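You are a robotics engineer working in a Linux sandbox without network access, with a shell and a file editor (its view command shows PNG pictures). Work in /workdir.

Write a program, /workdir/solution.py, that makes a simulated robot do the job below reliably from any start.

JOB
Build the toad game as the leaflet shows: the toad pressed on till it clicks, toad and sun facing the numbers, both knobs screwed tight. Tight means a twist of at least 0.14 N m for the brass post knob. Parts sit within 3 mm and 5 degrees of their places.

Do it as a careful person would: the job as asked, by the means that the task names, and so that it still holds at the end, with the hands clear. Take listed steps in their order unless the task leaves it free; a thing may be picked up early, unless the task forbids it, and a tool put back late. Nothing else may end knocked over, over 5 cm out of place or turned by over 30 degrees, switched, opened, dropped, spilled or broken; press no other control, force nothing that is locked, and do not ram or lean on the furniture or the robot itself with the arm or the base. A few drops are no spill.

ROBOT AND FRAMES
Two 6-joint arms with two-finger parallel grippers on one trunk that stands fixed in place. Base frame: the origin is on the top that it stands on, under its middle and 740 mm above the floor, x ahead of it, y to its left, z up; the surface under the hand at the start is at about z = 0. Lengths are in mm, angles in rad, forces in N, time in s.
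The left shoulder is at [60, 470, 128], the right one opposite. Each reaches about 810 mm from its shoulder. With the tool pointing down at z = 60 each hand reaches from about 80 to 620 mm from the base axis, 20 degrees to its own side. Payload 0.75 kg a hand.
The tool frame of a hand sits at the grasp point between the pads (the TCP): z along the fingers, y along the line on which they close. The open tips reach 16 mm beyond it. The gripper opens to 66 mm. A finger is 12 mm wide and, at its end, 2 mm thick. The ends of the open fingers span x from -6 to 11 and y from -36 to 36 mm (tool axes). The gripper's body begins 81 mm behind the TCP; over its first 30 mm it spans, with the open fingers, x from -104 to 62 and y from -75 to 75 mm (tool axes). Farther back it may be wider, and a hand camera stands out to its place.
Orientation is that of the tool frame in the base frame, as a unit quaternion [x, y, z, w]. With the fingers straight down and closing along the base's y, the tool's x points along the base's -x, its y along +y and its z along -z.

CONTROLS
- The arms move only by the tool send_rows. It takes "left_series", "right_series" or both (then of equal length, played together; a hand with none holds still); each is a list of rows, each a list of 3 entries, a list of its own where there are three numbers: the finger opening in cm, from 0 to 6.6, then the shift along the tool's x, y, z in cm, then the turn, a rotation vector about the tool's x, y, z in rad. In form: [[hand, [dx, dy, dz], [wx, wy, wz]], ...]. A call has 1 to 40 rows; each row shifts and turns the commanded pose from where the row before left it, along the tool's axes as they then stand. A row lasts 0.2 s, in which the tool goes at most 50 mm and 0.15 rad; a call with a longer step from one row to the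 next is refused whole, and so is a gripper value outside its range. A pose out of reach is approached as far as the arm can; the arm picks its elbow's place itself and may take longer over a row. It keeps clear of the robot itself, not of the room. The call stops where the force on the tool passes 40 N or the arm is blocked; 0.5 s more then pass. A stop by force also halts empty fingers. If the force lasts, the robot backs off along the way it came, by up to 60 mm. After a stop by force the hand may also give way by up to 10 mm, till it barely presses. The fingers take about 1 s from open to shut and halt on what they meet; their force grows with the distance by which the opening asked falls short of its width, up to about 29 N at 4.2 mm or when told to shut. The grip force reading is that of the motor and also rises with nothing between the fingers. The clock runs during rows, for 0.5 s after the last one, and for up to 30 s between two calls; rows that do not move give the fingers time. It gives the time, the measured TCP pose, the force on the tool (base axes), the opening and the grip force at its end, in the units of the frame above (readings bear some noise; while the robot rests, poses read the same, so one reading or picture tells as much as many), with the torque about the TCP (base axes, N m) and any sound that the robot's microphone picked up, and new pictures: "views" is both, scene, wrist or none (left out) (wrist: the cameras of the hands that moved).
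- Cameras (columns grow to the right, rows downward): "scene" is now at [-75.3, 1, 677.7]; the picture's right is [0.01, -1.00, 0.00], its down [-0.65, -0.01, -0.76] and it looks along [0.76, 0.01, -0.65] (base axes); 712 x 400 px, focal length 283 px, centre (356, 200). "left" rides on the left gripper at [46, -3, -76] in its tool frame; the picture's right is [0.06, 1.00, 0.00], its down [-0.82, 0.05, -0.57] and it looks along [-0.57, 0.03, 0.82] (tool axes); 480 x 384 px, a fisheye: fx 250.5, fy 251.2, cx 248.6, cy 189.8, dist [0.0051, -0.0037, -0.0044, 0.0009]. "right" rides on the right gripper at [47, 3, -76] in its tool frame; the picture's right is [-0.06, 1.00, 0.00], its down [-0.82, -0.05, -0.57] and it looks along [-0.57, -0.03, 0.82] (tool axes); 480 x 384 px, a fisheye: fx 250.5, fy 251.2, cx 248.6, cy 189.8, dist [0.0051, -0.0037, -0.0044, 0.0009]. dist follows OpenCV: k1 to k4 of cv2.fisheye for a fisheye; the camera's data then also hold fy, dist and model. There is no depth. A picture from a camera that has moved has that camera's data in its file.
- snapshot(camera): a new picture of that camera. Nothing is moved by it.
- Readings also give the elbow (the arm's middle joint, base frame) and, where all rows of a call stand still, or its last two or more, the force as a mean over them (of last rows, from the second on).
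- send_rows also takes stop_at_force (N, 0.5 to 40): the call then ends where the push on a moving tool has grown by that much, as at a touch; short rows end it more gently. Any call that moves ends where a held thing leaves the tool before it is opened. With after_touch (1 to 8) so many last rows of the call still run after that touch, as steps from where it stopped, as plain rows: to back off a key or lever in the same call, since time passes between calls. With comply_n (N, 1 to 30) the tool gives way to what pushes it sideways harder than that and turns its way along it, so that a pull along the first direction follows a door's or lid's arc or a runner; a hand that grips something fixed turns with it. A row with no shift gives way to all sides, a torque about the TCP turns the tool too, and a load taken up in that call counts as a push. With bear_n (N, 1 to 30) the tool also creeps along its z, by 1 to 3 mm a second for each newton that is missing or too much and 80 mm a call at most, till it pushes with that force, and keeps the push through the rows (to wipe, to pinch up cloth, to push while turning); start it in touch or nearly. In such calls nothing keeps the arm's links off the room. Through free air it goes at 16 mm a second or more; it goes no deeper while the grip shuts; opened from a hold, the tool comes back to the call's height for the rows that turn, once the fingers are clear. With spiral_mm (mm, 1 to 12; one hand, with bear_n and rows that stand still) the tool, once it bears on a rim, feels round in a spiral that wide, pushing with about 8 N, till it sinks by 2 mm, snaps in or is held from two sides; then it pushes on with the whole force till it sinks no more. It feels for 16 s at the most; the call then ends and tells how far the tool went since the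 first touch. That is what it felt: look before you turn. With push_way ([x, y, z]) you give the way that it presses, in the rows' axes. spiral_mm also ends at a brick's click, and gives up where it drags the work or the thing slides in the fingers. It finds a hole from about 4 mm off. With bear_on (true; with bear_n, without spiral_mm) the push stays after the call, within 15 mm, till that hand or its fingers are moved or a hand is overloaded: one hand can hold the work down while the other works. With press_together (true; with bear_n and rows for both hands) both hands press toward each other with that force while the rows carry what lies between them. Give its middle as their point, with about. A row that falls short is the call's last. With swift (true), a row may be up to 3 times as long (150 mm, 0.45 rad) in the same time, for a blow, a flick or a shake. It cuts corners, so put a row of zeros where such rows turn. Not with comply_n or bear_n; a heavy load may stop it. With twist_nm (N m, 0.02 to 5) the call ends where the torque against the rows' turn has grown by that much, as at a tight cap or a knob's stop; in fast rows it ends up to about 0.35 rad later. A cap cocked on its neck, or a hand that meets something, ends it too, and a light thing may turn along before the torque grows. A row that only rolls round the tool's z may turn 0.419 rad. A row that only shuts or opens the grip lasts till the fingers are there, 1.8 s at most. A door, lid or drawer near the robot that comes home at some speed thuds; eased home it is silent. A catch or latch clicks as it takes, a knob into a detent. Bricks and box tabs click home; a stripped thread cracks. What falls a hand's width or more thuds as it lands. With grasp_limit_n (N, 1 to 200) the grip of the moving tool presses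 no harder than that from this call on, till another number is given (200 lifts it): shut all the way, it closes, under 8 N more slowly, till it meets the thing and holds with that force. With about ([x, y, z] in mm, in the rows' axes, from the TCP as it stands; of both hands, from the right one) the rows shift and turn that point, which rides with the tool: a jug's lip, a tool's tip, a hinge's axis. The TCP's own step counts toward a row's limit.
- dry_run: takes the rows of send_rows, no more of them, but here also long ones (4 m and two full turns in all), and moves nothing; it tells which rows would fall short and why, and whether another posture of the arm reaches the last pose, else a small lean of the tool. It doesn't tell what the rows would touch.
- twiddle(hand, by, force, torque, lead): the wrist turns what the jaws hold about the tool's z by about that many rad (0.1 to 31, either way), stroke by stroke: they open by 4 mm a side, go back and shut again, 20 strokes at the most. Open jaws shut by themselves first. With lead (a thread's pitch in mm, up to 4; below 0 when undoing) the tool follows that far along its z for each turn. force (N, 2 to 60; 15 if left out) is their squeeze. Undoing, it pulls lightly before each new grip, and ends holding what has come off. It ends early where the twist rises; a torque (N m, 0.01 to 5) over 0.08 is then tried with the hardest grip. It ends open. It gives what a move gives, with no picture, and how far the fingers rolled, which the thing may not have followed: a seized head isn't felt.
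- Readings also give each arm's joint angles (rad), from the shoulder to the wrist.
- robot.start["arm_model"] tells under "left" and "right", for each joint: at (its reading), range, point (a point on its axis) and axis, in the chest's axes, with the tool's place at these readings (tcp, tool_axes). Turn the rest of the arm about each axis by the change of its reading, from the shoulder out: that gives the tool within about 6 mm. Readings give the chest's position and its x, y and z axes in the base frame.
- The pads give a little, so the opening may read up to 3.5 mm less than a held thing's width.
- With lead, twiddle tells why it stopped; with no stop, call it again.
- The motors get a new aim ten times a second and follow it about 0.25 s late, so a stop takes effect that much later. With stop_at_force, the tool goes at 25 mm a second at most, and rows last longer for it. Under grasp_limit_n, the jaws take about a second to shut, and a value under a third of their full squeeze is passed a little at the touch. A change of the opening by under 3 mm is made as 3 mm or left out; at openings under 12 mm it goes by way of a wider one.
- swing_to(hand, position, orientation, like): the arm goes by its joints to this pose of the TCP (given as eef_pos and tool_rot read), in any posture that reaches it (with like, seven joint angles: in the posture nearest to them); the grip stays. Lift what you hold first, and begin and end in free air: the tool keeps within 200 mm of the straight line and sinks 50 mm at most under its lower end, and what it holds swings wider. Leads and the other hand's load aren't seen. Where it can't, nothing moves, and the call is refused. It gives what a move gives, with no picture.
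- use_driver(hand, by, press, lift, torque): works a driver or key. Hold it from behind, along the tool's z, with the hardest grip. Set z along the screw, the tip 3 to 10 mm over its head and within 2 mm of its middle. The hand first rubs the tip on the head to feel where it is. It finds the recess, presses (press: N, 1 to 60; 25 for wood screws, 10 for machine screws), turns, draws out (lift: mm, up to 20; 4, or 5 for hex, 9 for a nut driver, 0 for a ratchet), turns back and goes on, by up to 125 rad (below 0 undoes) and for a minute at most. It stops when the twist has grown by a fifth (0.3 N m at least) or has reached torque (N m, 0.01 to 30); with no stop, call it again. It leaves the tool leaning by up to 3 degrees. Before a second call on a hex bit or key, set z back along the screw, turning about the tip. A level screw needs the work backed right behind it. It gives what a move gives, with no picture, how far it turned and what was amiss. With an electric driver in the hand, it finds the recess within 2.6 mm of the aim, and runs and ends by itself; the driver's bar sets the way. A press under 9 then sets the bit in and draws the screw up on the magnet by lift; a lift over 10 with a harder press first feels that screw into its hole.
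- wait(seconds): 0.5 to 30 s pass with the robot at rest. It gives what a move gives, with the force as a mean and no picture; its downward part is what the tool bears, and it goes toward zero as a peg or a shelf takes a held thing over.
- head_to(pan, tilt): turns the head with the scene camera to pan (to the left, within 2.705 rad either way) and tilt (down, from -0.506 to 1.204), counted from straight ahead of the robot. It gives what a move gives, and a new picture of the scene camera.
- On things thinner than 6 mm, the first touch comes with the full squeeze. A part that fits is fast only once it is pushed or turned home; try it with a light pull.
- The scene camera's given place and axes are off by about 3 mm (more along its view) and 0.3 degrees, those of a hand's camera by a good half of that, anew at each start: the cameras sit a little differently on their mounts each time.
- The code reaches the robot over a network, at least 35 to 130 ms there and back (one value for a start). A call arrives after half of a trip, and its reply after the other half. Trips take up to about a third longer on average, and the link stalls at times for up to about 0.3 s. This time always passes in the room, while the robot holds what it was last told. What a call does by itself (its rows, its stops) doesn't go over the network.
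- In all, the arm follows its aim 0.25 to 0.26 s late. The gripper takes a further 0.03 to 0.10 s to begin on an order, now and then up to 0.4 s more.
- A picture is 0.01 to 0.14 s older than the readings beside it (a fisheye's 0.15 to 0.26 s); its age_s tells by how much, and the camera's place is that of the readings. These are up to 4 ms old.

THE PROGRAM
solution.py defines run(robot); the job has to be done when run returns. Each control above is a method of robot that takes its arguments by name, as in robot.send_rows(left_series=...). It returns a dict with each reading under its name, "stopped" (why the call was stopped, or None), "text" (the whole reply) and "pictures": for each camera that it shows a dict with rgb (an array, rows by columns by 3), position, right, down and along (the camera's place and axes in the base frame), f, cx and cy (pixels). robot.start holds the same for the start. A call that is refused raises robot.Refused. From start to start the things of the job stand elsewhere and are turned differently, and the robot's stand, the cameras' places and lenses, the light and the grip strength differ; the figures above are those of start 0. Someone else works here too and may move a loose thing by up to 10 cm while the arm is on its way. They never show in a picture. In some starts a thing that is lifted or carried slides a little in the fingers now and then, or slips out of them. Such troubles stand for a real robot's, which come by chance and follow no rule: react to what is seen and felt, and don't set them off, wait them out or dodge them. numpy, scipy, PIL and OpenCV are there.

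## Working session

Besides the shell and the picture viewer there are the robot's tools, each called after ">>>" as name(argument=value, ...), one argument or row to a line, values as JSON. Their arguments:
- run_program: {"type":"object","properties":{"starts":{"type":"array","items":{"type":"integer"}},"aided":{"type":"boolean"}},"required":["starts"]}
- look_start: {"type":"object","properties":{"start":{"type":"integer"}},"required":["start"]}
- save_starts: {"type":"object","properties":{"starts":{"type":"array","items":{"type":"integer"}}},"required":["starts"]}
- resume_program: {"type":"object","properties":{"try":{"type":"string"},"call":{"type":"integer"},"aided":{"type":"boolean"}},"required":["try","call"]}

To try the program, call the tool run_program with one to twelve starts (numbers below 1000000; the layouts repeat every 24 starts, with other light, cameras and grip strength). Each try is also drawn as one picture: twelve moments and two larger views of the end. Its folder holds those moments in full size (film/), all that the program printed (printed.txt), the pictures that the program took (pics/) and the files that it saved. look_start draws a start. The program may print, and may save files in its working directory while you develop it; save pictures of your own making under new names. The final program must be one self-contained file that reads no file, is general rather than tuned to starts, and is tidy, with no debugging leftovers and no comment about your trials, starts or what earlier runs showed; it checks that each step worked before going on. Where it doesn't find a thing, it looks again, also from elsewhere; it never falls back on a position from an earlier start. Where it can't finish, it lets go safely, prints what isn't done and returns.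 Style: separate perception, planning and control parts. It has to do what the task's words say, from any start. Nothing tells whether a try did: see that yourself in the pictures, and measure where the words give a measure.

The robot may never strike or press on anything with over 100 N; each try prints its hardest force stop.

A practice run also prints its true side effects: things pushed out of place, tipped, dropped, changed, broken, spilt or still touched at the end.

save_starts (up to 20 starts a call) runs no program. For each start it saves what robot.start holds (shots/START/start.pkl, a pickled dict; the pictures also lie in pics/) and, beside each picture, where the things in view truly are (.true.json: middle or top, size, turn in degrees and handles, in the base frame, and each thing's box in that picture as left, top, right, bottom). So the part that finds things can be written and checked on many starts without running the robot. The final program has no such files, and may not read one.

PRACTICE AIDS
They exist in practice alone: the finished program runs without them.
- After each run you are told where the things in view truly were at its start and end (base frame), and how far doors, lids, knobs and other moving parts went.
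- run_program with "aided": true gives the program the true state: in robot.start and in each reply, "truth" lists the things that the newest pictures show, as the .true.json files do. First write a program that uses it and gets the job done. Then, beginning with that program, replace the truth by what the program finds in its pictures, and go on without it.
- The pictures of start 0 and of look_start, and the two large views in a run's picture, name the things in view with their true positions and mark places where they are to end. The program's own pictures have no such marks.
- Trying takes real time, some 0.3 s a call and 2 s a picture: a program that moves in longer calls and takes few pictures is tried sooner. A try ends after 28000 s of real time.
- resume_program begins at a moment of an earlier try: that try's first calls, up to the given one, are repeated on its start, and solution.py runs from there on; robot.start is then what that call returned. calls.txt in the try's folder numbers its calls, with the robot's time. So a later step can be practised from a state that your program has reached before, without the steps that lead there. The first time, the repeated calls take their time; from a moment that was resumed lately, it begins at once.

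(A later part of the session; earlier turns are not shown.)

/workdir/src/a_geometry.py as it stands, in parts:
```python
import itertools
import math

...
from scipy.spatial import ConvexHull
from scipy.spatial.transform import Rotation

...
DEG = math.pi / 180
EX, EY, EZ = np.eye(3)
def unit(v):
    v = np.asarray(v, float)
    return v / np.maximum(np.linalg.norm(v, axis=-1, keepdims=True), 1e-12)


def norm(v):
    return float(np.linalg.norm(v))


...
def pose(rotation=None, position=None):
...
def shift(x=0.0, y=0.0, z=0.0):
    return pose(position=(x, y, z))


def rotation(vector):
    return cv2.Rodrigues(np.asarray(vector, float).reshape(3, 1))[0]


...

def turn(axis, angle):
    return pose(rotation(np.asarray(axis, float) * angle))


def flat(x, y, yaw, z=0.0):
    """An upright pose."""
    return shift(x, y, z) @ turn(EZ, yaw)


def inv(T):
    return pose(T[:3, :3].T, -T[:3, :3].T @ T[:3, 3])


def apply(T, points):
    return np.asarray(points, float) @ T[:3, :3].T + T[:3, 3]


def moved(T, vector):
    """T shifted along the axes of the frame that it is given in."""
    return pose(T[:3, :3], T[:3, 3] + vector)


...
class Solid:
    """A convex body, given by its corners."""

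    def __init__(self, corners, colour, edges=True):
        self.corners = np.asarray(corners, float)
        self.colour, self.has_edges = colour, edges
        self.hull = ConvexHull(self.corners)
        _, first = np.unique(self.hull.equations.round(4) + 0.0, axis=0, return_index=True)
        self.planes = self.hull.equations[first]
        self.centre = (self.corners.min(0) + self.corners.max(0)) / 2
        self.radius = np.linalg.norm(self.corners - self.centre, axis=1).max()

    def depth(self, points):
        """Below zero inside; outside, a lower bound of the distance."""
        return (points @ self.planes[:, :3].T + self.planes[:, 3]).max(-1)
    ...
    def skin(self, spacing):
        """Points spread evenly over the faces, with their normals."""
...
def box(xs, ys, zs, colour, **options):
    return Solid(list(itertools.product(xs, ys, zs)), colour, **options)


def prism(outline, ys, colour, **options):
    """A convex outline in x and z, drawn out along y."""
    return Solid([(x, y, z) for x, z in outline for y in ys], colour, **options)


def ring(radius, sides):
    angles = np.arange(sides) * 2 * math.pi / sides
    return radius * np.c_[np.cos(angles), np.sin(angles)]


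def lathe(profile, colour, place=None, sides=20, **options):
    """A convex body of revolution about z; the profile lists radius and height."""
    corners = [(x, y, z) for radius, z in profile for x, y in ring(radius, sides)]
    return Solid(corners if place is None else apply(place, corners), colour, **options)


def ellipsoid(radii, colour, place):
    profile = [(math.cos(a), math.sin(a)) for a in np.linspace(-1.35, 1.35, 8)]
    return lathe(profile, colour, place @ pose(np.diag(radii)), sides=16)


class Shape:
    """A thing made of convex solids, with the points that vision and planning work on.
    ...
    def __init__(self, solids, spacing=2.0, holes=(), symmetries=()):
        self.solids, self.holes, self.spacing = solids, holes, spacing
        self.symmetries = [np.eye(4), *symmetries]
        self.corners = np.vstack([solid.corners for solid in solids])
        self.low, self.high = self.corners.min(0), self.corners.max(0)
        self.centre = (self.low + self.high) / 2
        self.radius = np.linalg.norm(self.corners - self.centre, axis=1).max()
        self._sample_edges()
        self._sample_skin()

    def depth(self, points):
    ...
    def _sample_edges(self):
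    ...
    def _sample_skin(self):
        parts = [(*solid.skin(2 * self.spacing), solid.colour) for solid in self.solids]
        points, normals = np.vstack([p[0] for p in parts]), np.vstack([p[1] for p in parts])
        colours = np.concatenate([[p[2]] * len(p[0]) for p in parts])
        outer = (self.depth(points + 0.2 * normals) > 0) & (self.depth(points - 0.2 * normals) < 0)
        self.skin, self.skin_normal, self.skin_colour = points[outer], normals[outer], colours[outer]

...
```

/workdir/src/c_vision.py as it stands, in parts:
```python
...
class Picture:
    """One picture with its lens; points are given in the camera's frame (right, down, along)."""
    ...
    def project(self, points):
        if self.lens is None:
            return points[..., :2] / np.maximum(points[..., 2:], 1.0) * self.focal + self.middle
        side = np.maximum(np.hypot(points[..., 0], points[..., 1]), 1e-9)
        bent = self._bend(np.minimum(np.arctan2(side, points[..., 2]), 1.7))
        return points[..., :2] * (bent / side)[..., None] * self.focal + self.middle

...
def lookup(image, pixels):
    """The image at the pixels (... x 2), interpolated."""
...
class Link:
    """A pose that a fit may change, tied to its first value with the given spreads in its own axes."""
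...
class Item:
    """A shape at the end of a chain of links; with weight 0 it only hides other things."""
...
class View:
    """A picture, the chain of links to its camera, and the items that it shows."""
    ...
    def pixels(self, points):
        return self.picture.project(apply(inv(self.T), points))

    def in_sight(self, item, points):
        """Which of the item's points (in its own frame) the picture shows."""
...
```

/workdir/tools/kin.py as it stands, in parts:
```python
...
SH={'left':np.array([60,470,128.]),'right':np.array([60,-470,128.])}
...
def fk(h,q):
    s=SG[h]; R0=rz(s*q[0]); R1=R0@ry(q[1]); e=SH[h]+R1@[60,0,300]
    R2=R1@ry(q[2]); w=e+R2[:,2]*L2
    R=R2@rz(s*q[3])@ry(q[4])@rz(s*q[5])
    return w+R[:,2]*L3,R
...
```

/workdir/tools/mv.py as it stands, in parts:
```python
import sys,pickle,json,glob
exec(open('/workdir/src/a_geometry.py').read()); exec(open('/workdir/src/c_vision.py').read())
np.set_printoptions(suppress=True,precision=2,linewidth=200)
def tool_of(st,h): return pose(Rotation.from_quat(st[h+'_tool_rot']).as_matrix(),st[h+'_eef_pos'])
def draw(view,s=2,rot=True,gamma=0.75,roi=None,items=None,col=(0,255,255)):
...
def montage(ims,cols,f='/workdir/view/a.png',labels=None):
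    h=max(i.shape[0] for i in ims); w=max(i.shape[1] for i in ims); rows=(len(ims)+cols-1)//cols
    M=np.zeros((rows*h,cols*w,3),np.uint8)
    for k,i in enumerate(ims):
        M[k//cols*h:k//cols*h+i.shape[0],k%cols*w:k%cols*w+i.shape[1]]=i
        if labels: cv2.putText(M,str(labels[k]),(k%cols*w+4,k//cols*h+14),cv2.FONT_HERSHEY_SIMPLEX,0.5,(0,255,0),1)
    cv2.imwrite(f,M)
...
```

View /workdir/view/a.png

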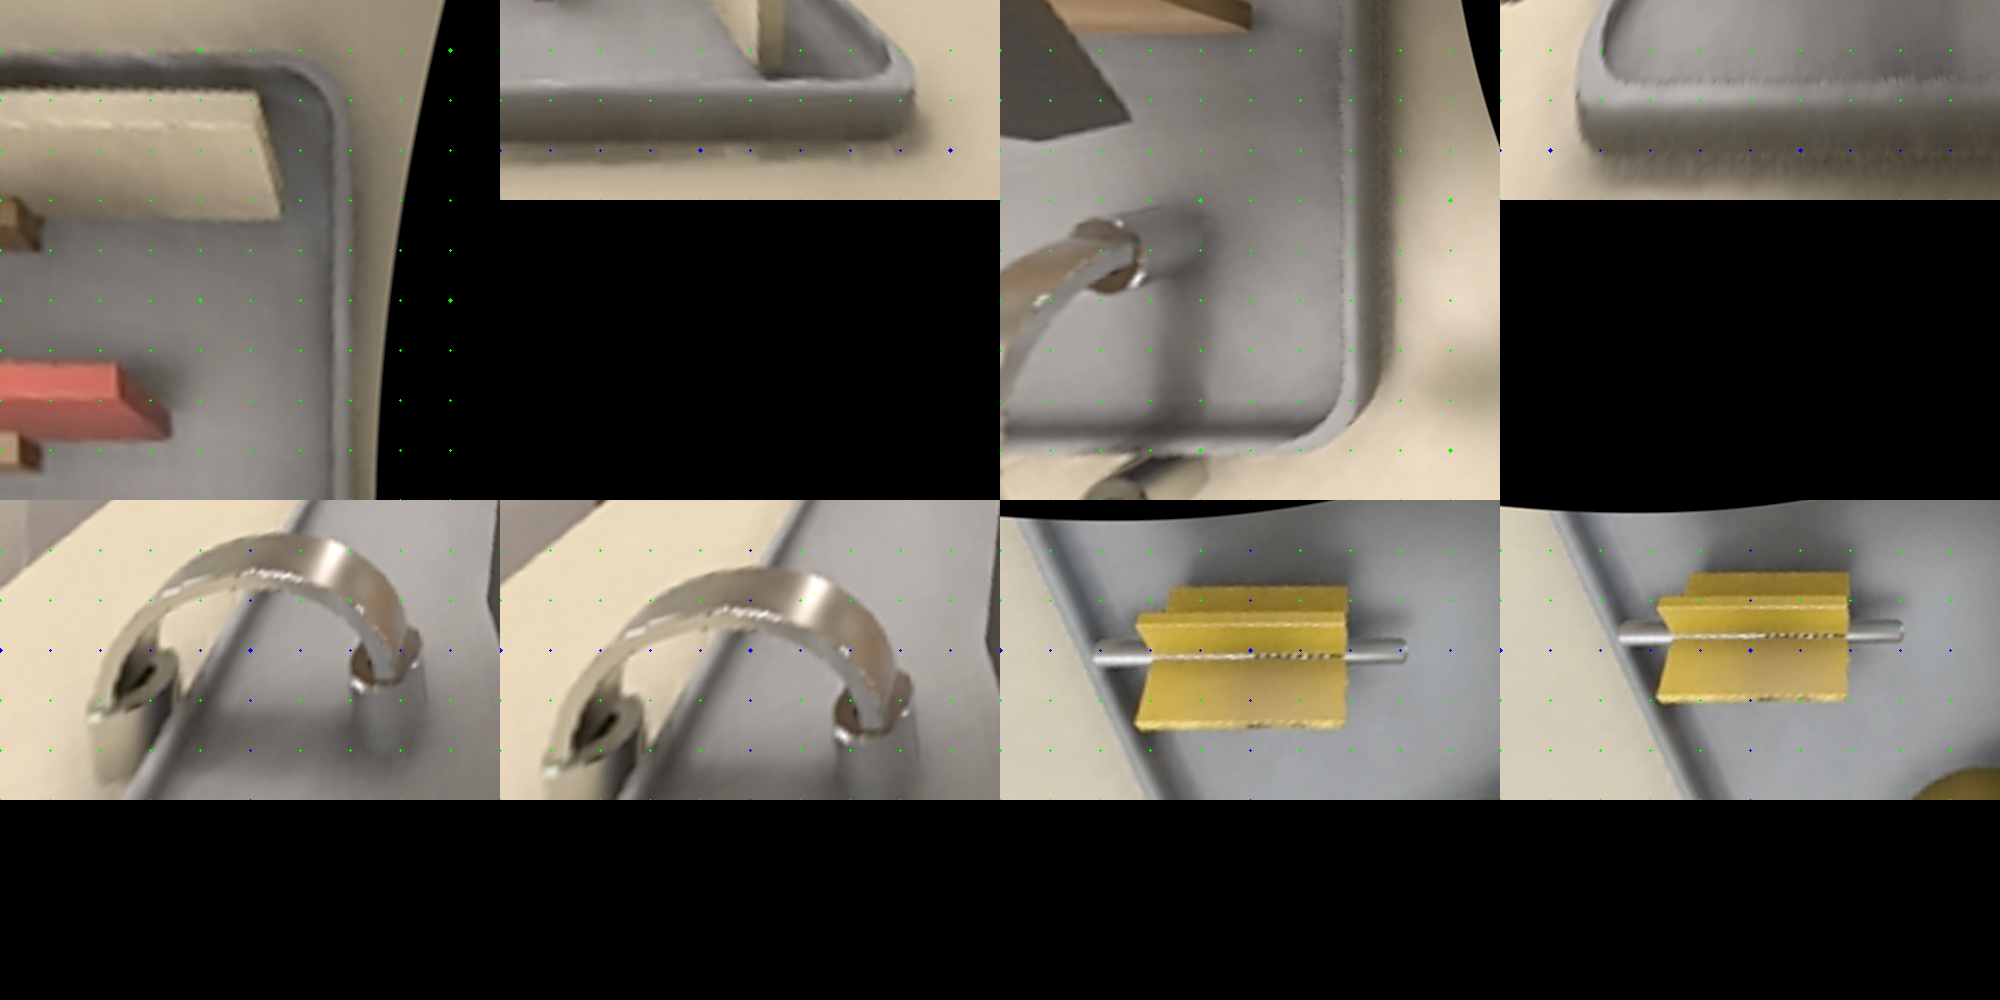

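```bash
cd /workdir; python - <<'E'
s=open('src/a_geometry.py').read()
s=s.replace('''    """A convex body, given by its corners."""

    def __init__(self, corners, colour, edges=True):
        self.corners = np.asarray(corners, float)
        self.colour, self.has_edges = colour, edges
''','''    """A convex body, given by its corners in the frame `place`, in which its bounding box is taken too."""

    def __init__(self, corners, colour, place=np.eye(4), edges=True):
        low, high = np.min(corners, axis=0), np.max(corners, axis=0)
        self.box_pose, self.box_half = place @ pose(position=(low + high) / 2), (high - low) / 2
        self.corners = apply(place, corners)
        self.colour, self.has_edges = colour, edges
''')
s=s.replace('''def lathe(profile, colour, place=None, sides=20, **options):
    """A convex body of revolution about z; the profile lists radius and height."""
    corners = [(x, y, z) for radius, z in profile for x, y in ring(radius, sides)]
    return Solid(corners if place is None else apply(place, corners), colour, **options)


def ellipsoid(radii, colour, place):
    profile = [(math.cos(a), math.sin(a)) for a in np.linspace(-1.35, 1.35, 8)]
    return lathe(profile, colour, place @ pose(np.diag(radii)), sides=16)
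''','''def lathe(profile, colour, place=np.eye(4), sides=24, stretch=1.0, **options):
    """A convex body of revolution about z; the profile lists radius and height."""
    corners = [(x, y, z) for radius, z in profile for x, y in ring(radius, sides)]
    return Solid(np.multiply(corners, stretch), colour, place, **options)


def ellipsoid(radii, colour, place):
    profile = [(math.cos(a), math.sin(a)) for a in np.linspace(-1.35, 1.35, 8)]
    return lathe(profile, colour, place, sides=16, stretch=radii)
''')
s=s.replace('''        self._sample_edges()
        self._sample_skin()
''','''        self.box_poses = np.array([solid.box_pose for solid in solids])
        self.box_halves = np.array([solid.box_half for solid in solids])
        self._sample_edges()
        self._sample_skin()
''')
s=s.replace('''def inv(T):
    return pose(T[:3, :3].T, -T[:3, :3].T @ T[:3, 3])


def apply(T, points):
    return np.asarray(points, float) @ T[:3, :3].T + T[:3, 3]
''','''def inv(T):
    back = np.array(T, float)
    back[..., :3, :3] = np.swapaxes(T[..., :3, :3], -1, -2)
    back[..., :3, 3:] = -back[..., :3, :3] @ T[..., :3, 3:]
    return back


def apply(T, points):
    """The points moved by a pose, or by each of a stack of poses."""
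    return np.asarray(points, float) @ np.swapaxes(T[..., :3, :3], -1, -2) + (T[:, None, :3, 3] if T.ndim > 2 else T[:3, 3])
''')
s=s.replace('''def turn(axis, angle):
    return pose(rotation(np.asarray(axis, float) * angle))
''','''def turn(axis, angle):
    """The pose that turns about a unit axis; a stack of them for a row of angles."""
    angle, cross = np.asarray(angle, float)[..., None, None], np.zeros((4, 4))
    cross[:3, :3] = np.cross(np.eye(3), axis)
    return np.eye(4) + np.sin(angle) * cross + (1 - np.cos(angle)) * (cross @ cross)
''')
s=s.replace("import itertools\n","import functools\nimport itertools\n")
open('src/a_geometry.py','w').write(s)
E
cat > src/b_models.py <<'E'
# =============================================================================
# MODELS: each thing stands on z = 0 of its own frame; the game's front is -y
# =============================================================================
SIGNS = (1, -1)
HALF_TURN = turn(EZ, math.pi)
FLOOR_Z, LEDGE_Z, WALL_Z, POST_Z, STUD_Z = 8.0, 56.0, 64.0, 104.0, 117.0
TRAY_Z, RIM_Z, DECK_REST_Z = 5.0, 12.0, 23.0
POSTS = [np.array([122.0 * a, 98.0 * b]) for a in SIGNS for b in SIGNS]
RACKS = {"sun board": (122,), "side board": (76, 30), "divider": (-16, -62)}


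def cabinet_shape():
    def wood(xs, ys, zs, side=1):
        return box(np.multiply(xs, side), ys, zs, "wood")

    solids = [wood((-100, 100), (-78, 78), (0, FLOOR_Z)), wood((-134, 134), (86.2, 110), (0, WALL_Z)),
              wood((-110.2, 110.2), (78, 86.2), (0, LEDGE_Z)), wood((-110.2, 110.2), (-110, -78), (0, 28)),
              wood((-110.2, 110.2), (-110, -86.2), (LEDGE_Z, WALL_Z))]
    upper = (WALL_Z, POST_Z)
    for side in SIGNS:
        solids += [wood(*ranges, side) for ranges in (
            ((110.2, 134), (-110, 86.2), (0, WALL_Z)), ((100, 110.2), (-86.2, 78), (0, LEDGE_Z)),
            ((110.2, 118.5), (86.2, 95.6), upper), ((125.5, 134), (86.2, 94), upper),
            ((117, 134), (94, 110), upper), ((110.2, 117), (102.6, 110), upper),
            ((110.2, 118.5), (-94, -86.2), upper), ((125.5, 134), (-94, -86.2), upper), ((110.2, 134), (-110, -94), upper))]
        for rib in ((26, 30.6), (39.6, 44)):
            solids += [wood(rib, (68.4, 78), (FLOOR_Z, 48), side), wood(rib, (-78, -68.4), (FLOOR_Z, 28), side)]
        solids.append(lathe([(2.8, POST_Z), (2.8, STUD_Z - 1.5), (1.8, STUD_Z - 0.5)], "brass", shift(124.6 * side, 101), sides=12))
    return Shape(solids, 2.5)


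def deck_shape():
    peg = [(a * half, 30 + b * half, z) for a in SIGNS for b in SIGNS for half, z in ((7, 8), (7, 18.2), (5.7, 19.8))]
    solids = [box((-109, 109), (-85, 85), (0, 8), "green"), Solid(peg, "brass")]
    for side in SIGNS:
        solids += [lathe([(2.9, 8), (2.9, 15.8), (1.9, 17)], "brass", shift(x * side, -45), sides=12) for x in (44, 96)]
        xs = (21.5 * side, 25.5 * side)
        solids.append(box(xs, (-54, -36), (8, 23.2), "brass"))
        prong = ((3.1, 23.2), (9, 23.2), (9, 33.8), (5.9, 33.8), (3.1, 28.5))
        solids += [Solid([(x, y * half - 45, z) for x in xs for y, z in prong], "brass") for half in SIGNS]
    holes = [(70 * a, 45 * b, 15.8, 0, 8) for a in SIGNS for b in SIGNS] + [(0, -45, 17.7, 0, 8)]
    return Shape(solids, 2.0, holes)


def board_shape(length, height, colour, dome=None, prints=()):
    solids = [box((-length / 2, length / 2), (-3, 3), (0, height), colour), *prints]
    if dome:
        outline = [(dome[0] * math.cos(a), height + dome[1] * math.sin(a)) for a in np.linspace(0, math.pi, 25)]
        solids.append(prism(outline, (-3, 3), colour))
    return Shape(solids, 2.0, symmetries=() if prints else [HALF_TURN])


def toad_shape():
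    def brass(radii, x, y, z, pitch=0.0):
        return ellipsoid(radii, "brass", shift(x, y, z) @ turn(EX, pitch))

    solids = [lathe([(20, 0), (20, 12)], "brass"), brass((17, 22, 15), 0, 2, 27, -0.5), brass((16, 14, 8), 0, -12, 45, -0.5)]
    for side in SIGNS:
        solids += [brass((6, 13, 7), 17 * side, 6, 18), brass((4, 4, 4), 9 * side, -10, 53)]
    return Shape(solids, 1.5)


def wheel_shape():
    hub = shift(z=11)
    solids = [lathe([(2.5, -31), (2.5, 31)], "chrome", hub @ turn(EY, math.pi / 2), sides=12)]
    solids += [box((-19, 19), (-14.3, 14.3), (-1.25, 1.25), "yellow", place=hub @ turn(EX, side * math.pi / 4)) for side in SIGNS]
    rolls = [hub @ turn(EX, k * math.pi / 2) @ inv(hub) for k in range(4)]
    return Shape(solids, 1.5, symmetries=rolls[1:] + [HALF_TURN @ roll for roll in rolls])


def bridge_shape():
    solids = [lathe([(7.2, 0), (7.2, 11)], "chrome", shift(26 * side), sides=16) for side in SIGNS]
    angles = np.linspace(0, math.pi, 13)
    for a, b in zip(angles, angles[1:]):
        outline = [((26 + k) * math.cos(t), 11 + (24.5 + k) * math.sin(t)) for t in (a, b) for k in (-1.5, 1.5)]
        solids.append(prism(outline, (-4.5, 4.5), "chrome"))
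    return Shape(solids, 1.5, symmetries=[HALF_TURN])


def knob_shape():
    dome = [(12.3 * math.cos(a), 12 + 6.3 * math.sin(a)) for a in np.linspace(0, 1.35, 5)]
    return Shape([lathe([(13.1, 0), (13.1, 12)], "brass"), lathe(dome, "brass")], 1.5)


def tray_shape(extras):
    def outline(inset):
        return [(a * 116 + (14 - inset) * math.cos(t), b * 136 + (14 - inset) * math.sin(t))
                for k, (a, b) in enumerate(((1, 1), (-1, 1), (-1, -1), (1, -1))) for t in (k + np.linspace(0, 1, 3)) * math.pi / 2]

    outer, inner = outline(0), outline(3)
    solids = [Solid([(x, y, z) for x, y in inner for z in (0, TRAY_Z)], "grey", edges=False)]
    for k in range(len(outer)):
        solids.append(Solid([(*rim[j], z) for rim in (outer, inner) for j in (k - 1, k) for z in (0, RIM_Z)], "grey"))
    return Shape(solids + extras, 4.0)


def leaflet_shape():
    solids = [box((-210, 210), (-96, 96), (0, 1.5), "paper"),
              box((-210, 210), (-1, 1), (0, 302), "paper", place=shift(0, -92, 2) @ turn(EX, -29.6 * DEG))]
    for side in SIGNS:
        strut = [(126 * side + t, y, z) for t in SIGNS for y, z in ((-88, 1.5), (84, 1.5), (28, 208))]
        solids.append(Solid(strut, "paper"))
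    return Shape(solids, 6.0)


def finger_solids(opening):
    """Both fingers in the tool frame."""
    def inner(z):
        return 0.1 * (14 - z)

    sections = ((14, (1, 11.3), 1.3), (-15, (-9, 17.6), 9), (-40, (-17.8, 22.6), 14.5), (-57, (-23, 22.6), 16))
    blade = [(x, inner(z) + t, z) for z, xs, thickness in sections for x in xs for t in (0, thickness)]
    lobe = [(20.5 + x, inner(z - 52) + t, z - 52) for x, z in ring(9.3, 12) for t in (0, 16.5)]
    root = [(x, y, z) for x in (-16, 21.4) for z in (-80, -58) for y in (inner(z), 25)]
    return [Solid(np.add(corners, (0, opening / 2, 0)) * (1, side, 1), "dark", edges=corners is blade)
            for corners in (blade, lobe, root) for side in SIGNS]


@functools.cache
def hand_shape(opening):
    body = [((-22, 28), (-72, 72), (-112, -80)), ((-30, 24), (-30, 30), (-225, -112)), ((-104, -30), (-23, 23), (-148, -104))]
    return Shape(finger_solids(opening) + [box(*ranges, "dark", edges=False) for ranges in body], 3.0)


SUN = lathe([(18.5, 3), (18.5, 3.05)], "yellow", shift(z=57.5) @ turn(EX, math.pi / 2))
LUGS = [box((54 * a, 66 * a), (y + 3.6 * b, y + 9.6 * b), (TRAY_Z, 17), "pale")
        for ys in RACKS.values() for y in ys for a in SIGNS for b in SIGNS]
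SHAPES = {
    "cabinet": cabinet_shape(), "deck": deck_shape(), "toad": toad_shape(), "wheel": wheel_shape(),
    "bridge": bridge_shape(), "knob": knob_shape(), "leaflet": leaflet_shape(),
    "divider": board_shape(154, 46, "pale"), "side board": board_shape(186, 40, "red", (50, 14)),
    "sun board": board_shape(232, 40, "cream", (72, 66), [SUN]),
    "board tray": tray_shape(LUGS), "deck tray": tray_shape([]),
}

# The leaflet's steps in their order, with the places in the cabinet's frame.
STEPS = [
    ("divider", [flat(35 * side, 0, math.pi / 2, FLOOR_Z) for side in SIGNS]),
    ("deck", [shift(z=LEDGE_Z)]),
    ("toad", [shift(0, 30, WALL_Z)]),
    ("wheel", [shift(0, -45, LEDGE_Z + 14.8)]),
    ("bridge", [shift(70 * side, -45, WALL_Z) for side in SIGNS]),
    ("sun board", [shift(0, 99.1, WALL_Z)]),
    ("side board", [flat(122 * side, 0, math.pi / 2, WALL_Z) for side in SIGNS]),
    ("knob", [shift(124.6 * side, 101, POST_Z) for side in SIGNS]),
]
E
cat > src/e_kinematics.py <<'E'
# =============================================================================
# PLANNING: kinematics, clearance and paths
# =============================================================================
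OPEN = 66.0
UPPER_ARM, FOREARM, HAND = (60.0, 0.0, 300.0), 300.0, 199.7
JOINT_AXES = (EZ, EY, EY, EZ, EY, EZ)
JOINT_LOW = np.array([-2.9, -1.7, 0.6, -2.9, 0.2, -2.92])
JOINT_HIGH = np.array([2.9, 1.15, 2.95, 2.9, 2.1, 2.92])
JOINT_WEIGHT = np.array([550.0, 500.0, 400.0, 200.0, 220.0, 110.0])


class Linkage:
    """The kinematics of one arm; all methods take stacks of joint vectors or poses too."""

    def __init__(self, shoulder):
        self.shoulder = np.asarray(shoulder, float)
        mirror = -np.sign(shoulder[1])
        self.signs = np.array([mirror, 1, 1, mirror, 1, mirror])
        self.lengths = [pose(position=p) for p in (shoulder, 0 * EZ, UPPER_ARM, FOREARM * EZ, 0 * EZ, 0 * EZ)]

    def frames(self, q):
        T, frames = np.eye(4), []
        for k, axis in enumerate(JOINT_AXES):
            T = T @ self.lengths[k] @ turn(axis, self.signs[k] * q[..., k])
            frames.append(T)
        return frames + [T @ shift(z=HAND)]

    def tool(self, q):
        return self.frames(q)[-1]

    def joints(self, T, limited=True):
        """The elbow-up joint angles for tool poses; nan where there are none."""
        R = T[..., :3, :3]
        wrist = T[..., :3, 3] - HAND * R[..., 2] - self.shoulder
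        upper, knee = norm(UPPER_ARM), math.atan2(UPPER_ARM[0], UPPER_ARM[2])
        cosine = (np.sum(wrist ** 2, axis=-1) - upper ** 2 - FOREARM ** 2) / (2 * upper * FOREARM)
        bend = np.arccos(np.clip(cosine, -1, 1))
        heading = np.arctan2(wrist[..., 1], wrist[..., 0])
        lean = (np.arctan2(np.hypot(wrist[..., 0], wrist[..., 1]), wrist[..., 2])
                - np.arctan2(FOREARM * np.sin(bend), upper + FOREARM * np.cos(bend)))
        M = (turn(EY, -lean - bend) @ turn(EZ, -heading))[..., :3, :3] @ R
        q = self.signs * np.stack([heading, lean - knee, bend + knee, np.arctan2(M[..., 1, 2], M[..., 0, 2]),
                                   np.arccos(np.clip(M[..., 2, 2], -1, 1)), np.arctan2(M[..., 2, 1], -M[..., 2, 0])], axis=-1)
        if limited:
            q[np.any((q < JOINT_LOW) | (q > JOINT_HIGH), axis=-1)] = np.nan
        return q


def balls_along(start, end, radius):
    count = math.ceil(norm(np.subtract(end, start)) / (1.1 * radius)) + 1
    return [(*centre, radius) for centre in np.linspace(start, end, count)]


UPPER_BALLS = np.array(balls_along((0, 0, 70), (0, 0, 260), 25) + balls_along((10, 0, 295), UPPER_ARM, 38))
FOREARM_BALLS = np.array(balls_along((0, 0, 30), (0, 0, 60), 38) + balls_along((0, 0, 90), (0, 0, 180), 25)
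                         + balls_along((0, 0, 210), (0, 0, 300), 38))
BODY_BALLS = np.array(balls_along((0, 0, -170), (0, 0, -130), 38) + balls_along((3, -52, -97), (3, 52, -97), 29)
                      + [(-78, 0, -126, 34), (-48, 0, -126, 22), (50, 0, -79, 17), (32, 0, -82, 13)])
FINGER_BALLS = np.array([(x, 0.1 * (14 - z) + radius, z, radius) for z, xs, radius in (
    (14, (-4, 0.5, 5, 9.5), 1.8), (10, (-4, 1, 6, 10.5), 2.0), (5, (-3.5, 1.5, 6.5, 11), 2.5), (-1, (-3, 4.5, 12), 3.2),
    (-8, (-3, 4.5, 12), 4.0), (-16, (-5, 4, 13), 5.0), (-26, (-7, 4, 15), 6.2), (-38, (-10, 3, 16), 7.8),
    (-52, (-14, 3, 21), 9.5), (-68, (-7, 12), 11.5)) for x in xs])


def finger_balls(opening):
    return np.vstack([(FINGER_BALLS + (0, opening / 2, 0, 0)) * (1, side, 1, 1) for side in SIGNS])


@functools.cache
def shape_balls(shape):
    """Points of a shape's skin and edges, far enough apart to be few."""
    points = np.vstack([shape.corners, shape.point, shape.skin])
    _, first = np.unique(np.round(points / max(7.0, shape.radius / 7)), axis=0, return_index=True)
    return np.c_[points[first], np.zeros(len(first))]


class Figure:
    """An arm as balls: links and body with a safety margin, fingers at an opening, and what they hold."""
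    LINK_MARGIN, BODY_MARGIN = 8.0, 3.0

    def __init__(self, linkage, opening, load=None, grip=None):
        self.linkage = linkage
        hand = [BODY_BALLS + (0, 0, 0, self.BODY_MARGIN), finger_balls(opening)]
        if load is not None:
            balls = shape_balls(load)
            hand.append(np.c_[apply(grip, balls[:, :3]), balls[:, 3]])
        margin = (0, 0, 0, self.LINK_MARGIN)
        self.groups = {1: UPPER_BALLS + margin, 2: FOREARM_BALLS + margin, 6: np.vstack(hand)}
        self.radii = np.concatenate([balls[:, 3] for balls in self.groups.values()])

    def centres(self, q):
        frames = self.linkage.frames(q)
        return np.concatenate([apply(frames[k], balls[:, :3]) for k, balls in self.groups.items()], axis=-2)


class Obstacles:
    """The table, shapes at poses as their boxes, and balls."""
    FAR = 40.0

    def __init__(self, placed, balls=None):
        self.groups = [(inv(T), shape, inv(shape.box_poses)) for shape, T in placed]
        self.balls = balls

    def gaps(self, centres, radii):
        """The free space round each ball, told up to FAR."""
        points, radii = centres.reshape(-1, 3), np.broadcast_to(radii, centres.shape[:-1]).ravel()
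        gaps = np.minimum(points[:, 2] - radii, self.FAR)
        for back, shape, box_backs in self.groups:
            local = apply(back, points)
            outside = np.maximum(np.maximum(shape.low - local, local - shape.high), 0)
            near = np.flatnonzero(np.linalg.norm(outside, axis=1) - radii < gaps)
            if len(near):
                beyond = np.abs(apply(box_backs, local[near])) - shape.box_halves[:, None]
                distance = np.linalg.norm(np.maximum(beyond, 0), axis=2) + np.minimum(beyond.max(2), 0)
                gaps[near] = np.minimum(gaps[near], distance.min(0) - radii[near])
        if self.balls is not None:
            gaps = np.minimum(gaps, (cdist(points, self.balls[:, :3]) - self.balls[:, 3]).min(1) - radii)
        return gaps.reshape(centres.shape[:-1])

    def clearance(self, figure, qs):
        """The least free space round the figure in each posture; -inf for a posture that is nan."""
        qs = np.atleast_2d(qs)
        least = np.full(len(qs), -np.inf)
        valid = np.flatnonzero(np.isfinite(qs).all(1))
        for k in range(0, len(valid), 64):
            batch = valid[k:k + 64]
            least[batch] = self.gaps(figure.centres(qs[batch]), figure.radii).min(1)
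        return least


def joint_distance(a, b):
    """About how far the arm's farthest point travels between two postures."""
    return np.linalg.norm((a - b) * JOINT_WEIGHT, axis=-1)


def joint_line(a, b, spacing=10.0):
    return np.linspace(a, b, math.ceil(joint_distance(a, b) / spacing) + 2)


def plan_path(figure, obstacles, start, goal, margin=16.0, rounds=400):
    """Postures from start to goal between which straight joint moves are free; None if none are found.

    The margin fades in from what the two ends have themselves.
    """
    at_start, at_goal = np.minimum(obstacles.clearance(figure, np.array([start, goal])) - 1.0, margin)

    def free(a, b):
        line = joint_line(a, b)
        needed = np.minimum(margin, np.minimum(at_start + 0.12 * joint_distance(line, start), at_goal + 0.12 * joint_distance(line, goal)))
        return all(np.all(obstacles.clearance(figure, line[k::step]) >= needed[k::step]) for k, step in ((2, 4), (0, 4), (1, 2)))

    def raised(q):
        postures = figure.linkage.joints(np.array([moved(figure.linkage.tool(q), h * EZ) for h in (40, 80, 130)]))
        return [p for p in (*postures, q - (0, 0.12, 0, 0, 0, 0), q - (0, 0.3, 0, 0, 0, 0)) if np.isfinite(p).all()]

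    if free(start, goal):
        return [start, goal]
    random = np.random.default_rng(0)
    trees = [[[start]], [[goal]]]
    seeds = [q for pair in itertools.zip_longest(raised(start), raised(goal)) for q in pair if q is not None]
    for k in range(rounds):
        spread = np.array([0.3, 0.25, 0.3, 0.4, 0.3, 0.5]) * (1 + k / 100)
        sample = start + random.random() * (goal - start) + spread * random.normal(size=6) - (0, 0.25, 0, 0, 0, 0)
        sample = seeds[k] if k < len(seeds) else np.clip(sample, JOINT_LOW, JOINT_HIGH)
        if obstacles.clearance(figure, sample)[0] < min(margin, max(at_start, at_goal)):
            continue
        branches = []
        for tree in trees:
            nearest = sorted(tree, key=lambda branch: joint_distance(branch[-1], sample))[:2]
            branches.append(next((branch + [sample] for branch in nearest if free(branch[-1], sample)), None))
            tree += [branches[-1]] if branches[-1] else []
        if all(branches):
            path, k = branches[0] + branches[1][-2::-1], 0
            while k < len(path) - 2:
                if free(path[k], path[k + 2]):
                    del path[k + 1]
                else:
                    k += 1
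            return path
    return None
E
sed -i 's/^from scipy.spatial.transform import Rotation/from scipy.spatial.distance import cdist\nfrom scipy.spatial.transform import Rotation/' src/a_geometry.py
sed -i "s#^exec(open('/workdir/src/a_geometry.py').*#for _f in sorted(glob.glob('/workdir/src/*.py')): exec(compile(open(_f).read(),_f,'exec'))#" tools/mv.py
cat >> tools/mv.py <<'E'
KN={'toad game cabinet':'cabinet','cream sun board':'sun board','red side board':'side board','pale divider':'divider','green deck':'deck','yellow paddle wheel':'wheel','chrome bridge':'bridge','brass toad':'toad','brass post knob':'knob','toad game leaflet':'leaflet'}
def truth_poses(things):
    out=[]
    for t in things:
        k=KN.get(t['name']) or ('board tray' if t['centre'][1]>0 else 'deck tray'); sh=SHAPES[k]; c=t['centre']
        T=flat(c[0],c[1],t['yaw']*DEG,t['foot_top_z'][0])@shift(-sh.centre[0],-sh.centre[1])
        out.append((k,T,t['tilt']))
    return out
def layout(s):
    th={}
    for n in (s%24,s%24+24):
      for f in glob.glob(f'/workdir/shots/{n}/pics/000_*.true.json'):
        for t in json.load(open(f))['things']: th[(t['name'],tuple(t['centre']))]=t
    out=truth_poses(th.values()); ks=[o[0] for o in out]; get=lambda k:[o[1] for o in out if o[0]==k][0]
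    if 'board tray' not in ks: out.append(('board tray',get('sun board')@shift(0,-122,-5),0))
    if 'deck tray' not in ks: out.append(('deck tray',get('deck')@shift(0,-50,-23),0))
    if 'leaflet' not in ks: out.append(('leaflet',flat(200,0,90*DEG),0))
    return out
E
cat > tools/t6.py <<'E'
import time; t=time.time()
exec(open('/workdir/tools/mv.py').read()); print('load',time.time()-t)
for k,s in SHAPES.items(): print(k,len(s.solids),len(s.point),len(s.skin),len(shape_balls(s)))
import kin
K={h:Linkage(kin.SH[h]) for h in kin.SH}
q=np.array([.3,.2,1.2,.4,1.1,-.5]); print(K['left'].tool(q)[:3,3],kin.fk('left',q)[0],K['left'].joints(K['left'].tool(q)))
def face(z,tilt,flip,x=0,ax=0): return shift(x,0,z)@turn(EZ,ax)@turn(EY,math.pi+tilt)@turn(EZ,flip*math.pi)@shift(-3,0,-4)
G={'divider':[(32,0)],'deck':None,'toad':[(30,0),(30,math.pi/2)],'wheel':[(17,0)],'bridge':[(33,0)],'sun board':[(90,0)],'side board':[(40,0)],'knob':[(9,a) for a in np.arange(6)*math.pi/6]}
OP={'divider':18,'deck':26,'toad':56,'wheel':34,'bridge':21,'sun board':18,'side board':18,'knob':36}
def grasps(k):
    tl=np.arange(-60,61,5)*DEG if k!='knob' else [0]
    if k=='deck': return [(abs(t),shift(0,30,0)@face(21,t,f,0,a)) for t in tl for f in (0,1) for a in (0,math.pi/2)]
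    return [(abs(t),face(z,t,f,0,a)) for z,a in G[k] for t in tl for f in (0,1)]
HANDS={'divider':'ll','deck':'r','toad':'r','wheel':'r','bridge':'ll','sun board':'l','side board':'lr','knob':'lr'}
def study(lf,C):
    placed=[(SHAPES['leaflet'],lf),(SHAPES['cabinet'],C)]; out=[]
    for k,Ts in STEPS:
        for T,h in zip(Ts,HANDS[k]):
            K_=K['left' if h=='l' else 'right']; g=grasps(k); O=Obstacles(placed); F=Figure(K_,OP[k]); tools=C@T@np.array([x[1] for x in g]); up=tools.copy(); up[:,2,3]+=60 if k in('divider','sun board','side board') else 30
            F.groups[6]=F.groups[6][:len(BODY_BALLS)]; F.radii=np.concatenate([b[:,3] for b in F.groups.values()])
            c=np.minimum(O.clearance(F,K_.joints(tools)),O.clearance(F,K_.joints(up)))
            ok=c>3; out.append('%3d'%(min(x[0] for x,o in zip(g,ok) if o)/DEG) if ok.any() else ('  -' if c.max()==-np.inf else '%3d'%min(c.max(),-1)))
            placed.append((SHAPES[k],C@T))
    return ' '.join(out)
if __name__=='__main__':
  print('            divL divR deck toad whl brL brR sun sideL sideR knL knR')
  for s in (0,11,12,18,10,5,19,7,22):
    lay=layout(s); lf=[o[1] for o in lay if o[0]=='leaflet'][0]; print(s,lf[:2,3],[o[1][1,3] for o in lay if 'tray' in o[0]])
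    for x,y in ((410,0),(440,0),(470,0),(440,35),(440,-35)): print('  ',x,'%3d'%y,study(lf,flat(x,y,90*DEG)))
E
time python tools/t6.py
```

```text
load 0.8718400001525879
cabinet 33 3979 9847 259
deck 12 1792 4702 113
toad 7 2523 1090 241
wheel 3 660 550 102
bridge 14 600 390 85
knob 2 672 250 62
leaflet 4 1318 3412 253
divider 1 412 1036 75
side board 2 549 1240 67
sun board 3 775 2390 69
board tray 33 1460 2912 139
deck tray 13 820 2757 121
[546.96 246.82 314.95] [546.96 246.82 314.95] [ 0.3  0.2  1.2  0.4  1.1 -0.5]
            divL divR deck toad whl brL brR sun sideL sideR knL knR
0 [171. 116.] [np.float64(-283.0), np.float64(305.0)]
   410   0   0  -8   5   5  20   5  40   5   0   0   0   0
   440   0   5 -10  10  10  29  10  50  10   0   0   0   0
   470   0  14 -12  14  20  40  20 -11  14   0   0   0   0
   440  35   0  20  20  20  40   5  40   0   0   0   0   0
   440 -35  20 -35   0   0  20  20 -11  20   0   0   0   0
11 [174. 124.] [np.float64(-281.0), np.float64(305.0)]
   410   0   0 -18   5   5  20   5  40   5   0   0   0   0
   440   0   5 -21  10  10  29  10  50  10   0   0   0   0
   470   0  14 -24  14  20  40  20 -11  14   0   0   0   0
   440  35   0  -4  20  20  40   5  40   0   0   0   0   0
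   440 -35  -4 -35   0   0  20  20 -11  20   0   0   0   0
12 [185. 119.] [np.float64(-295.0), np.float64(307.4914541150603)]
   410   0  14 -19   5   5  20   5  45   5   0   0   0   0
   440   0  29 -24  10  10  29  10  50  10   0   0   0   0
   470   0  -1 -25  14  20  40  20 -11  14   0   0   0   0
   440  35   0 -10  20  20  40   5  40   0   0   0   0   0
   440 -35 -10 -42   0   0  20  20 -15  20   0   0   0   0
18 [196.  96.] [np.float64(-280.0), np.float64(359.12875727518764)]
   410   0   0 -15   5   5  20   5  40   5   0   0   0   0
   440   0   5 -24  10  10  29  10  50  10   0   0   0   0
   470   0  14 -11  14  20  40  20 -11  14   0   0   0   0
   440  35   0  20  20  20  40   5  40   0   0   0   0   0
   440 -35  20 -36   0   0  20  20 -11  20   0   0   0   0
10 [200.  82.] [np.float64(-233.0), np.float64(332.0)]
   410   0   0 -10   5   5  20   5  40   5   0   0   0   0
   440   0   5 -16  10  10  29  10  50  10   0   0   0   0
   470   0  14 -10  14  20  40  20 -11  14   0   0   0   0
   440  35   0  20  20  20  40   5  40   0   0   0   0   0
   440 -35  20 -43   0   0  20  20 -11  20   0   0   0   0
5 [211.  11.] [np.float64(355.0), np.float64(-244.0), np.float64(-245.0)]
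   410   0   0  -9   5   5  20   5  40   5   0   0 -10 -17
   440   0   5 -11  10  10  29  10  50  10   0   0   0   0
   470   0  14 -11  14  20  40  20 -11  14   0   0   0   0
   440  35   0  20  20  20  40   5  40   0   0   0   0   0
   440 -35  20 -44   0   0  20  20 -11  20   0   0   0   0
19 [ 188. -158.] [np.float64(-339.0), np.float64(255.0)]
   410   0   0  -1  29  25  40   5  40   5   0   0   0   0
   440   0   5  -5  35  35  40  10  50  10   0   0   0   0
   470   0  14  -1  40  40  45  20 -11  14   0   5   0   0
   440  35   0  20  -1  55  -1   5  40   0   0  14   0   0
   440 -35  20 -38  20  20  29  20 -11  20   0   0   0   0
7 [201. -95.] [np.float64(305.0), np.float64(-281.0)]
   410   0   0 -15   5   5  20   5  40   5   0   0   0   0
   440   0   5 -28  10  10  29  10  50  10   0   0   0   0
   470   0  14 -26  14  20  40  20 -11  14   0   0   0   0
   440  35   0  20  20  20  40   5  40   0   0   0   0   0
   440 -35  20 -28   0   0  20  20 -11  20   0   0   0   0
22 [200. -68.] [np.float64(255.0), np.float64(-345.0)]
   410   0   0 -14   5   5  20   5  40   5   0   0   0   0
   440   0   5 -25  10  10  29  10  50  10   0   0   0   0
   470   0  14 -30  14  20  40  20 -11  14   0   0   0   0
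   440  35   0  20  20  20  40   5  40   0   0   0   0   0
   440 -35  20 -32   0   0  20  20 -11  20   0   0   0   0
real	0m4.545s
user	0m4.791s
sys	0m0.078s
```

```bash
cd /workdir; cat > tools/t7.py <<'E'
exec(open('/workdir/tools/mv.py').read())
import kin
K={h:Linkage(kin.SH[h]) for h in kin.SH}
S={}; ims=[]; W=[]
for s in range(40):
    st=pickle.load(open(f'shots/{s}/start.pkl','rb')); p=Picture(st['pictures']['scene'])
    items=[Item(SHAPES[k],[Link(T)]) for k,T,t in layout(s)]
    blind=np.zeros((p.height,p.width),np.uint8); v=View(p,[Link(p.reported)],items,blind)
    for h in K:
        F=Figure(K[h],66); c=F.centres(K[h].joints(tool_of(st,h),False)); loc=apply(inv(v.T),c)
        for u,r in zip(p.project(loc),(F.radii+5)/loc[:,2]*p.focal[0]): cv2.circle(blind,tuple(u.round().astype(int)),int(r)+1,1,-1)
    rgb=p.rgb.astype(np.float32)+1
    g=np.array([(x,y,0.5) for x in range(300,700,15) for y in range(-560,560,15)],float); g=g[v.in_sight(Item(None,[]),g)]
    tab=lookup(rgb,v.pixels(g)); white=np.median(tab,0); W.append(white); S.setdefault('table',[]).append(np.log(tab/white))
    for it in items:
        sh=it.shape; e=apply(inv(it.T),v.T[:3,3]); m=np.sum(unit(e-sh.skin)*sh.skin_normal,1)>0.3
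        pts=sh.skin[m]; c=sh.skin_colour[m]; ok=v.in_sight(it,pts+.2*sh.skin_normal[m]); col=np.log(lookup(rgb,v.pixels(apply(it.T,pts[ok])))/white)
        for k in set(c): S.setdefault(k,[]).append(col[c[ok]==k])
    if s%5==0: u=v.pixels(np.array([500,0,0.])); ims.append(draw(View(p,[]),1,rot=False,gamma=1,roi=(u[0]-230,u[1]-70,460,170)))
print(np.array(W).round().astype(int).tolist())
for k,l in S.items():
    f=lambda a:np.c_[a[:,0]-a[:,1],a[:,2]-a[:,1],a[:,1]]
    a=f(np.vstack(l)); med=np.array([np.median(f(x),0) for x in l if len(x)>10])
    print('%7s'%k,'rg',np.percentile(a[:,0],[10,50,90]),'bg',np.percentile(a[:,1],[10,50,90]),'g',np.percentile(a[:,2],[10,50,90]),'sd of medians',med.std(0))
montage(ims,4)
E
time python tools/t7.py
```

```text
[[215, 193, 155], [188, 171, 138], [187, 171, 140], [178, 160, 129], [190, 172, 140], [223, 196, 156], [181, 161, 130], [214, 192, 153], [168, 157, 128], [176, 162, 132], [183, 174, 147], [187, 172, 140], [196, 176, 142], [206, 192, 158], [176, 165, 135], [175, 161, 131], [203, 187, 156], [169, 153, 124], [177, 162, 136], [186, 173, 142], [193, 177, 144], [212, 196, 160], [201, 178, 142], [177, 158, 130], [193, 171, 137], [186, 172, 143], [173, 160, 131], [181, 160, 127], [171, 165, 140], [183, 173, 143], [167, 158, 131], [204, 174, 135], [197, 176, 142], [177, 166, 136], [206, 183, 148], [193, 169, 131], [189, 187, 162], [217, 186, 146], [184, 165, 134], [190, 175, 142]]
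  table rg [-0.01  0.    0.01] bg [-0.02 -0.    0.03] g [-0.29  0.    0.09] sd of medians [0. 0. 0.]
   wood rg [0.1  0.19 0.42] bg [-0.39  0.01  0.07] g [-1.85 -0.78 -0.42] sd of medians [0.02 0.02 0.09]
  brass rg [-0.33  0.1   0.24] bg [-1.05 -0.4  -0.03] g [-1.12 -0.54 -0.05] sd of medians [0.19 0.19 0.2 ]
  cream rg [-0.02 -0.    0.05] bg [-0.15 -0.04  0.02] g [-0.6  -0.17 -0.01] sd of medians [0.02 0.04 0.09]
    red rg [0.28 0.93 1.22] bg [-0.32 -0.11  0.1 ] g [-2.27 -1.86 -0.46] sd of medians [0.17 0.04 0.29]
   pale rg [0.02 0.26 0.42] bg [-0.47 -0.26  0.02] g [-1.34 -1.01 -0.07] sd of medians [0.07 0.07 0.18]
  green rg [-0.49 -0.44 -0.36] bg [-0.18 -0.15 -0.1 ] g [-0.54 -0.28 -0.22] sd of medians [0.01 0.01 0.02]
 yellow rg [0.01 0.12 0.18] bg [-1.05 -0.53 -0.04] g [-0.55 -0.19  0.02] sd of medians [0.05 0.24 0.13]
 chrome rg [-0.07 -0.04  0.03] bg [-0.04  0.11  0.16] g [-0.75 -0.28  0.2 ] sd of medians [0.05 0.13 0.18]
  paper rg [-0.05 -0.03 -0.01] bg [0.02 0.07 0.1 ] g [-0.91 -0.53 -0.27] sd of medians [0.   0.01 0.03]
   grey rg [-0.09 -0.06 -0.  ] bg [-0.    0.14  0.18] g [-1.3  -0.37 -0.12] sd of medians [0.01 0.02 0.13]
real	0m4.293s
user	0m4.403s
sys	0m0.160s
```

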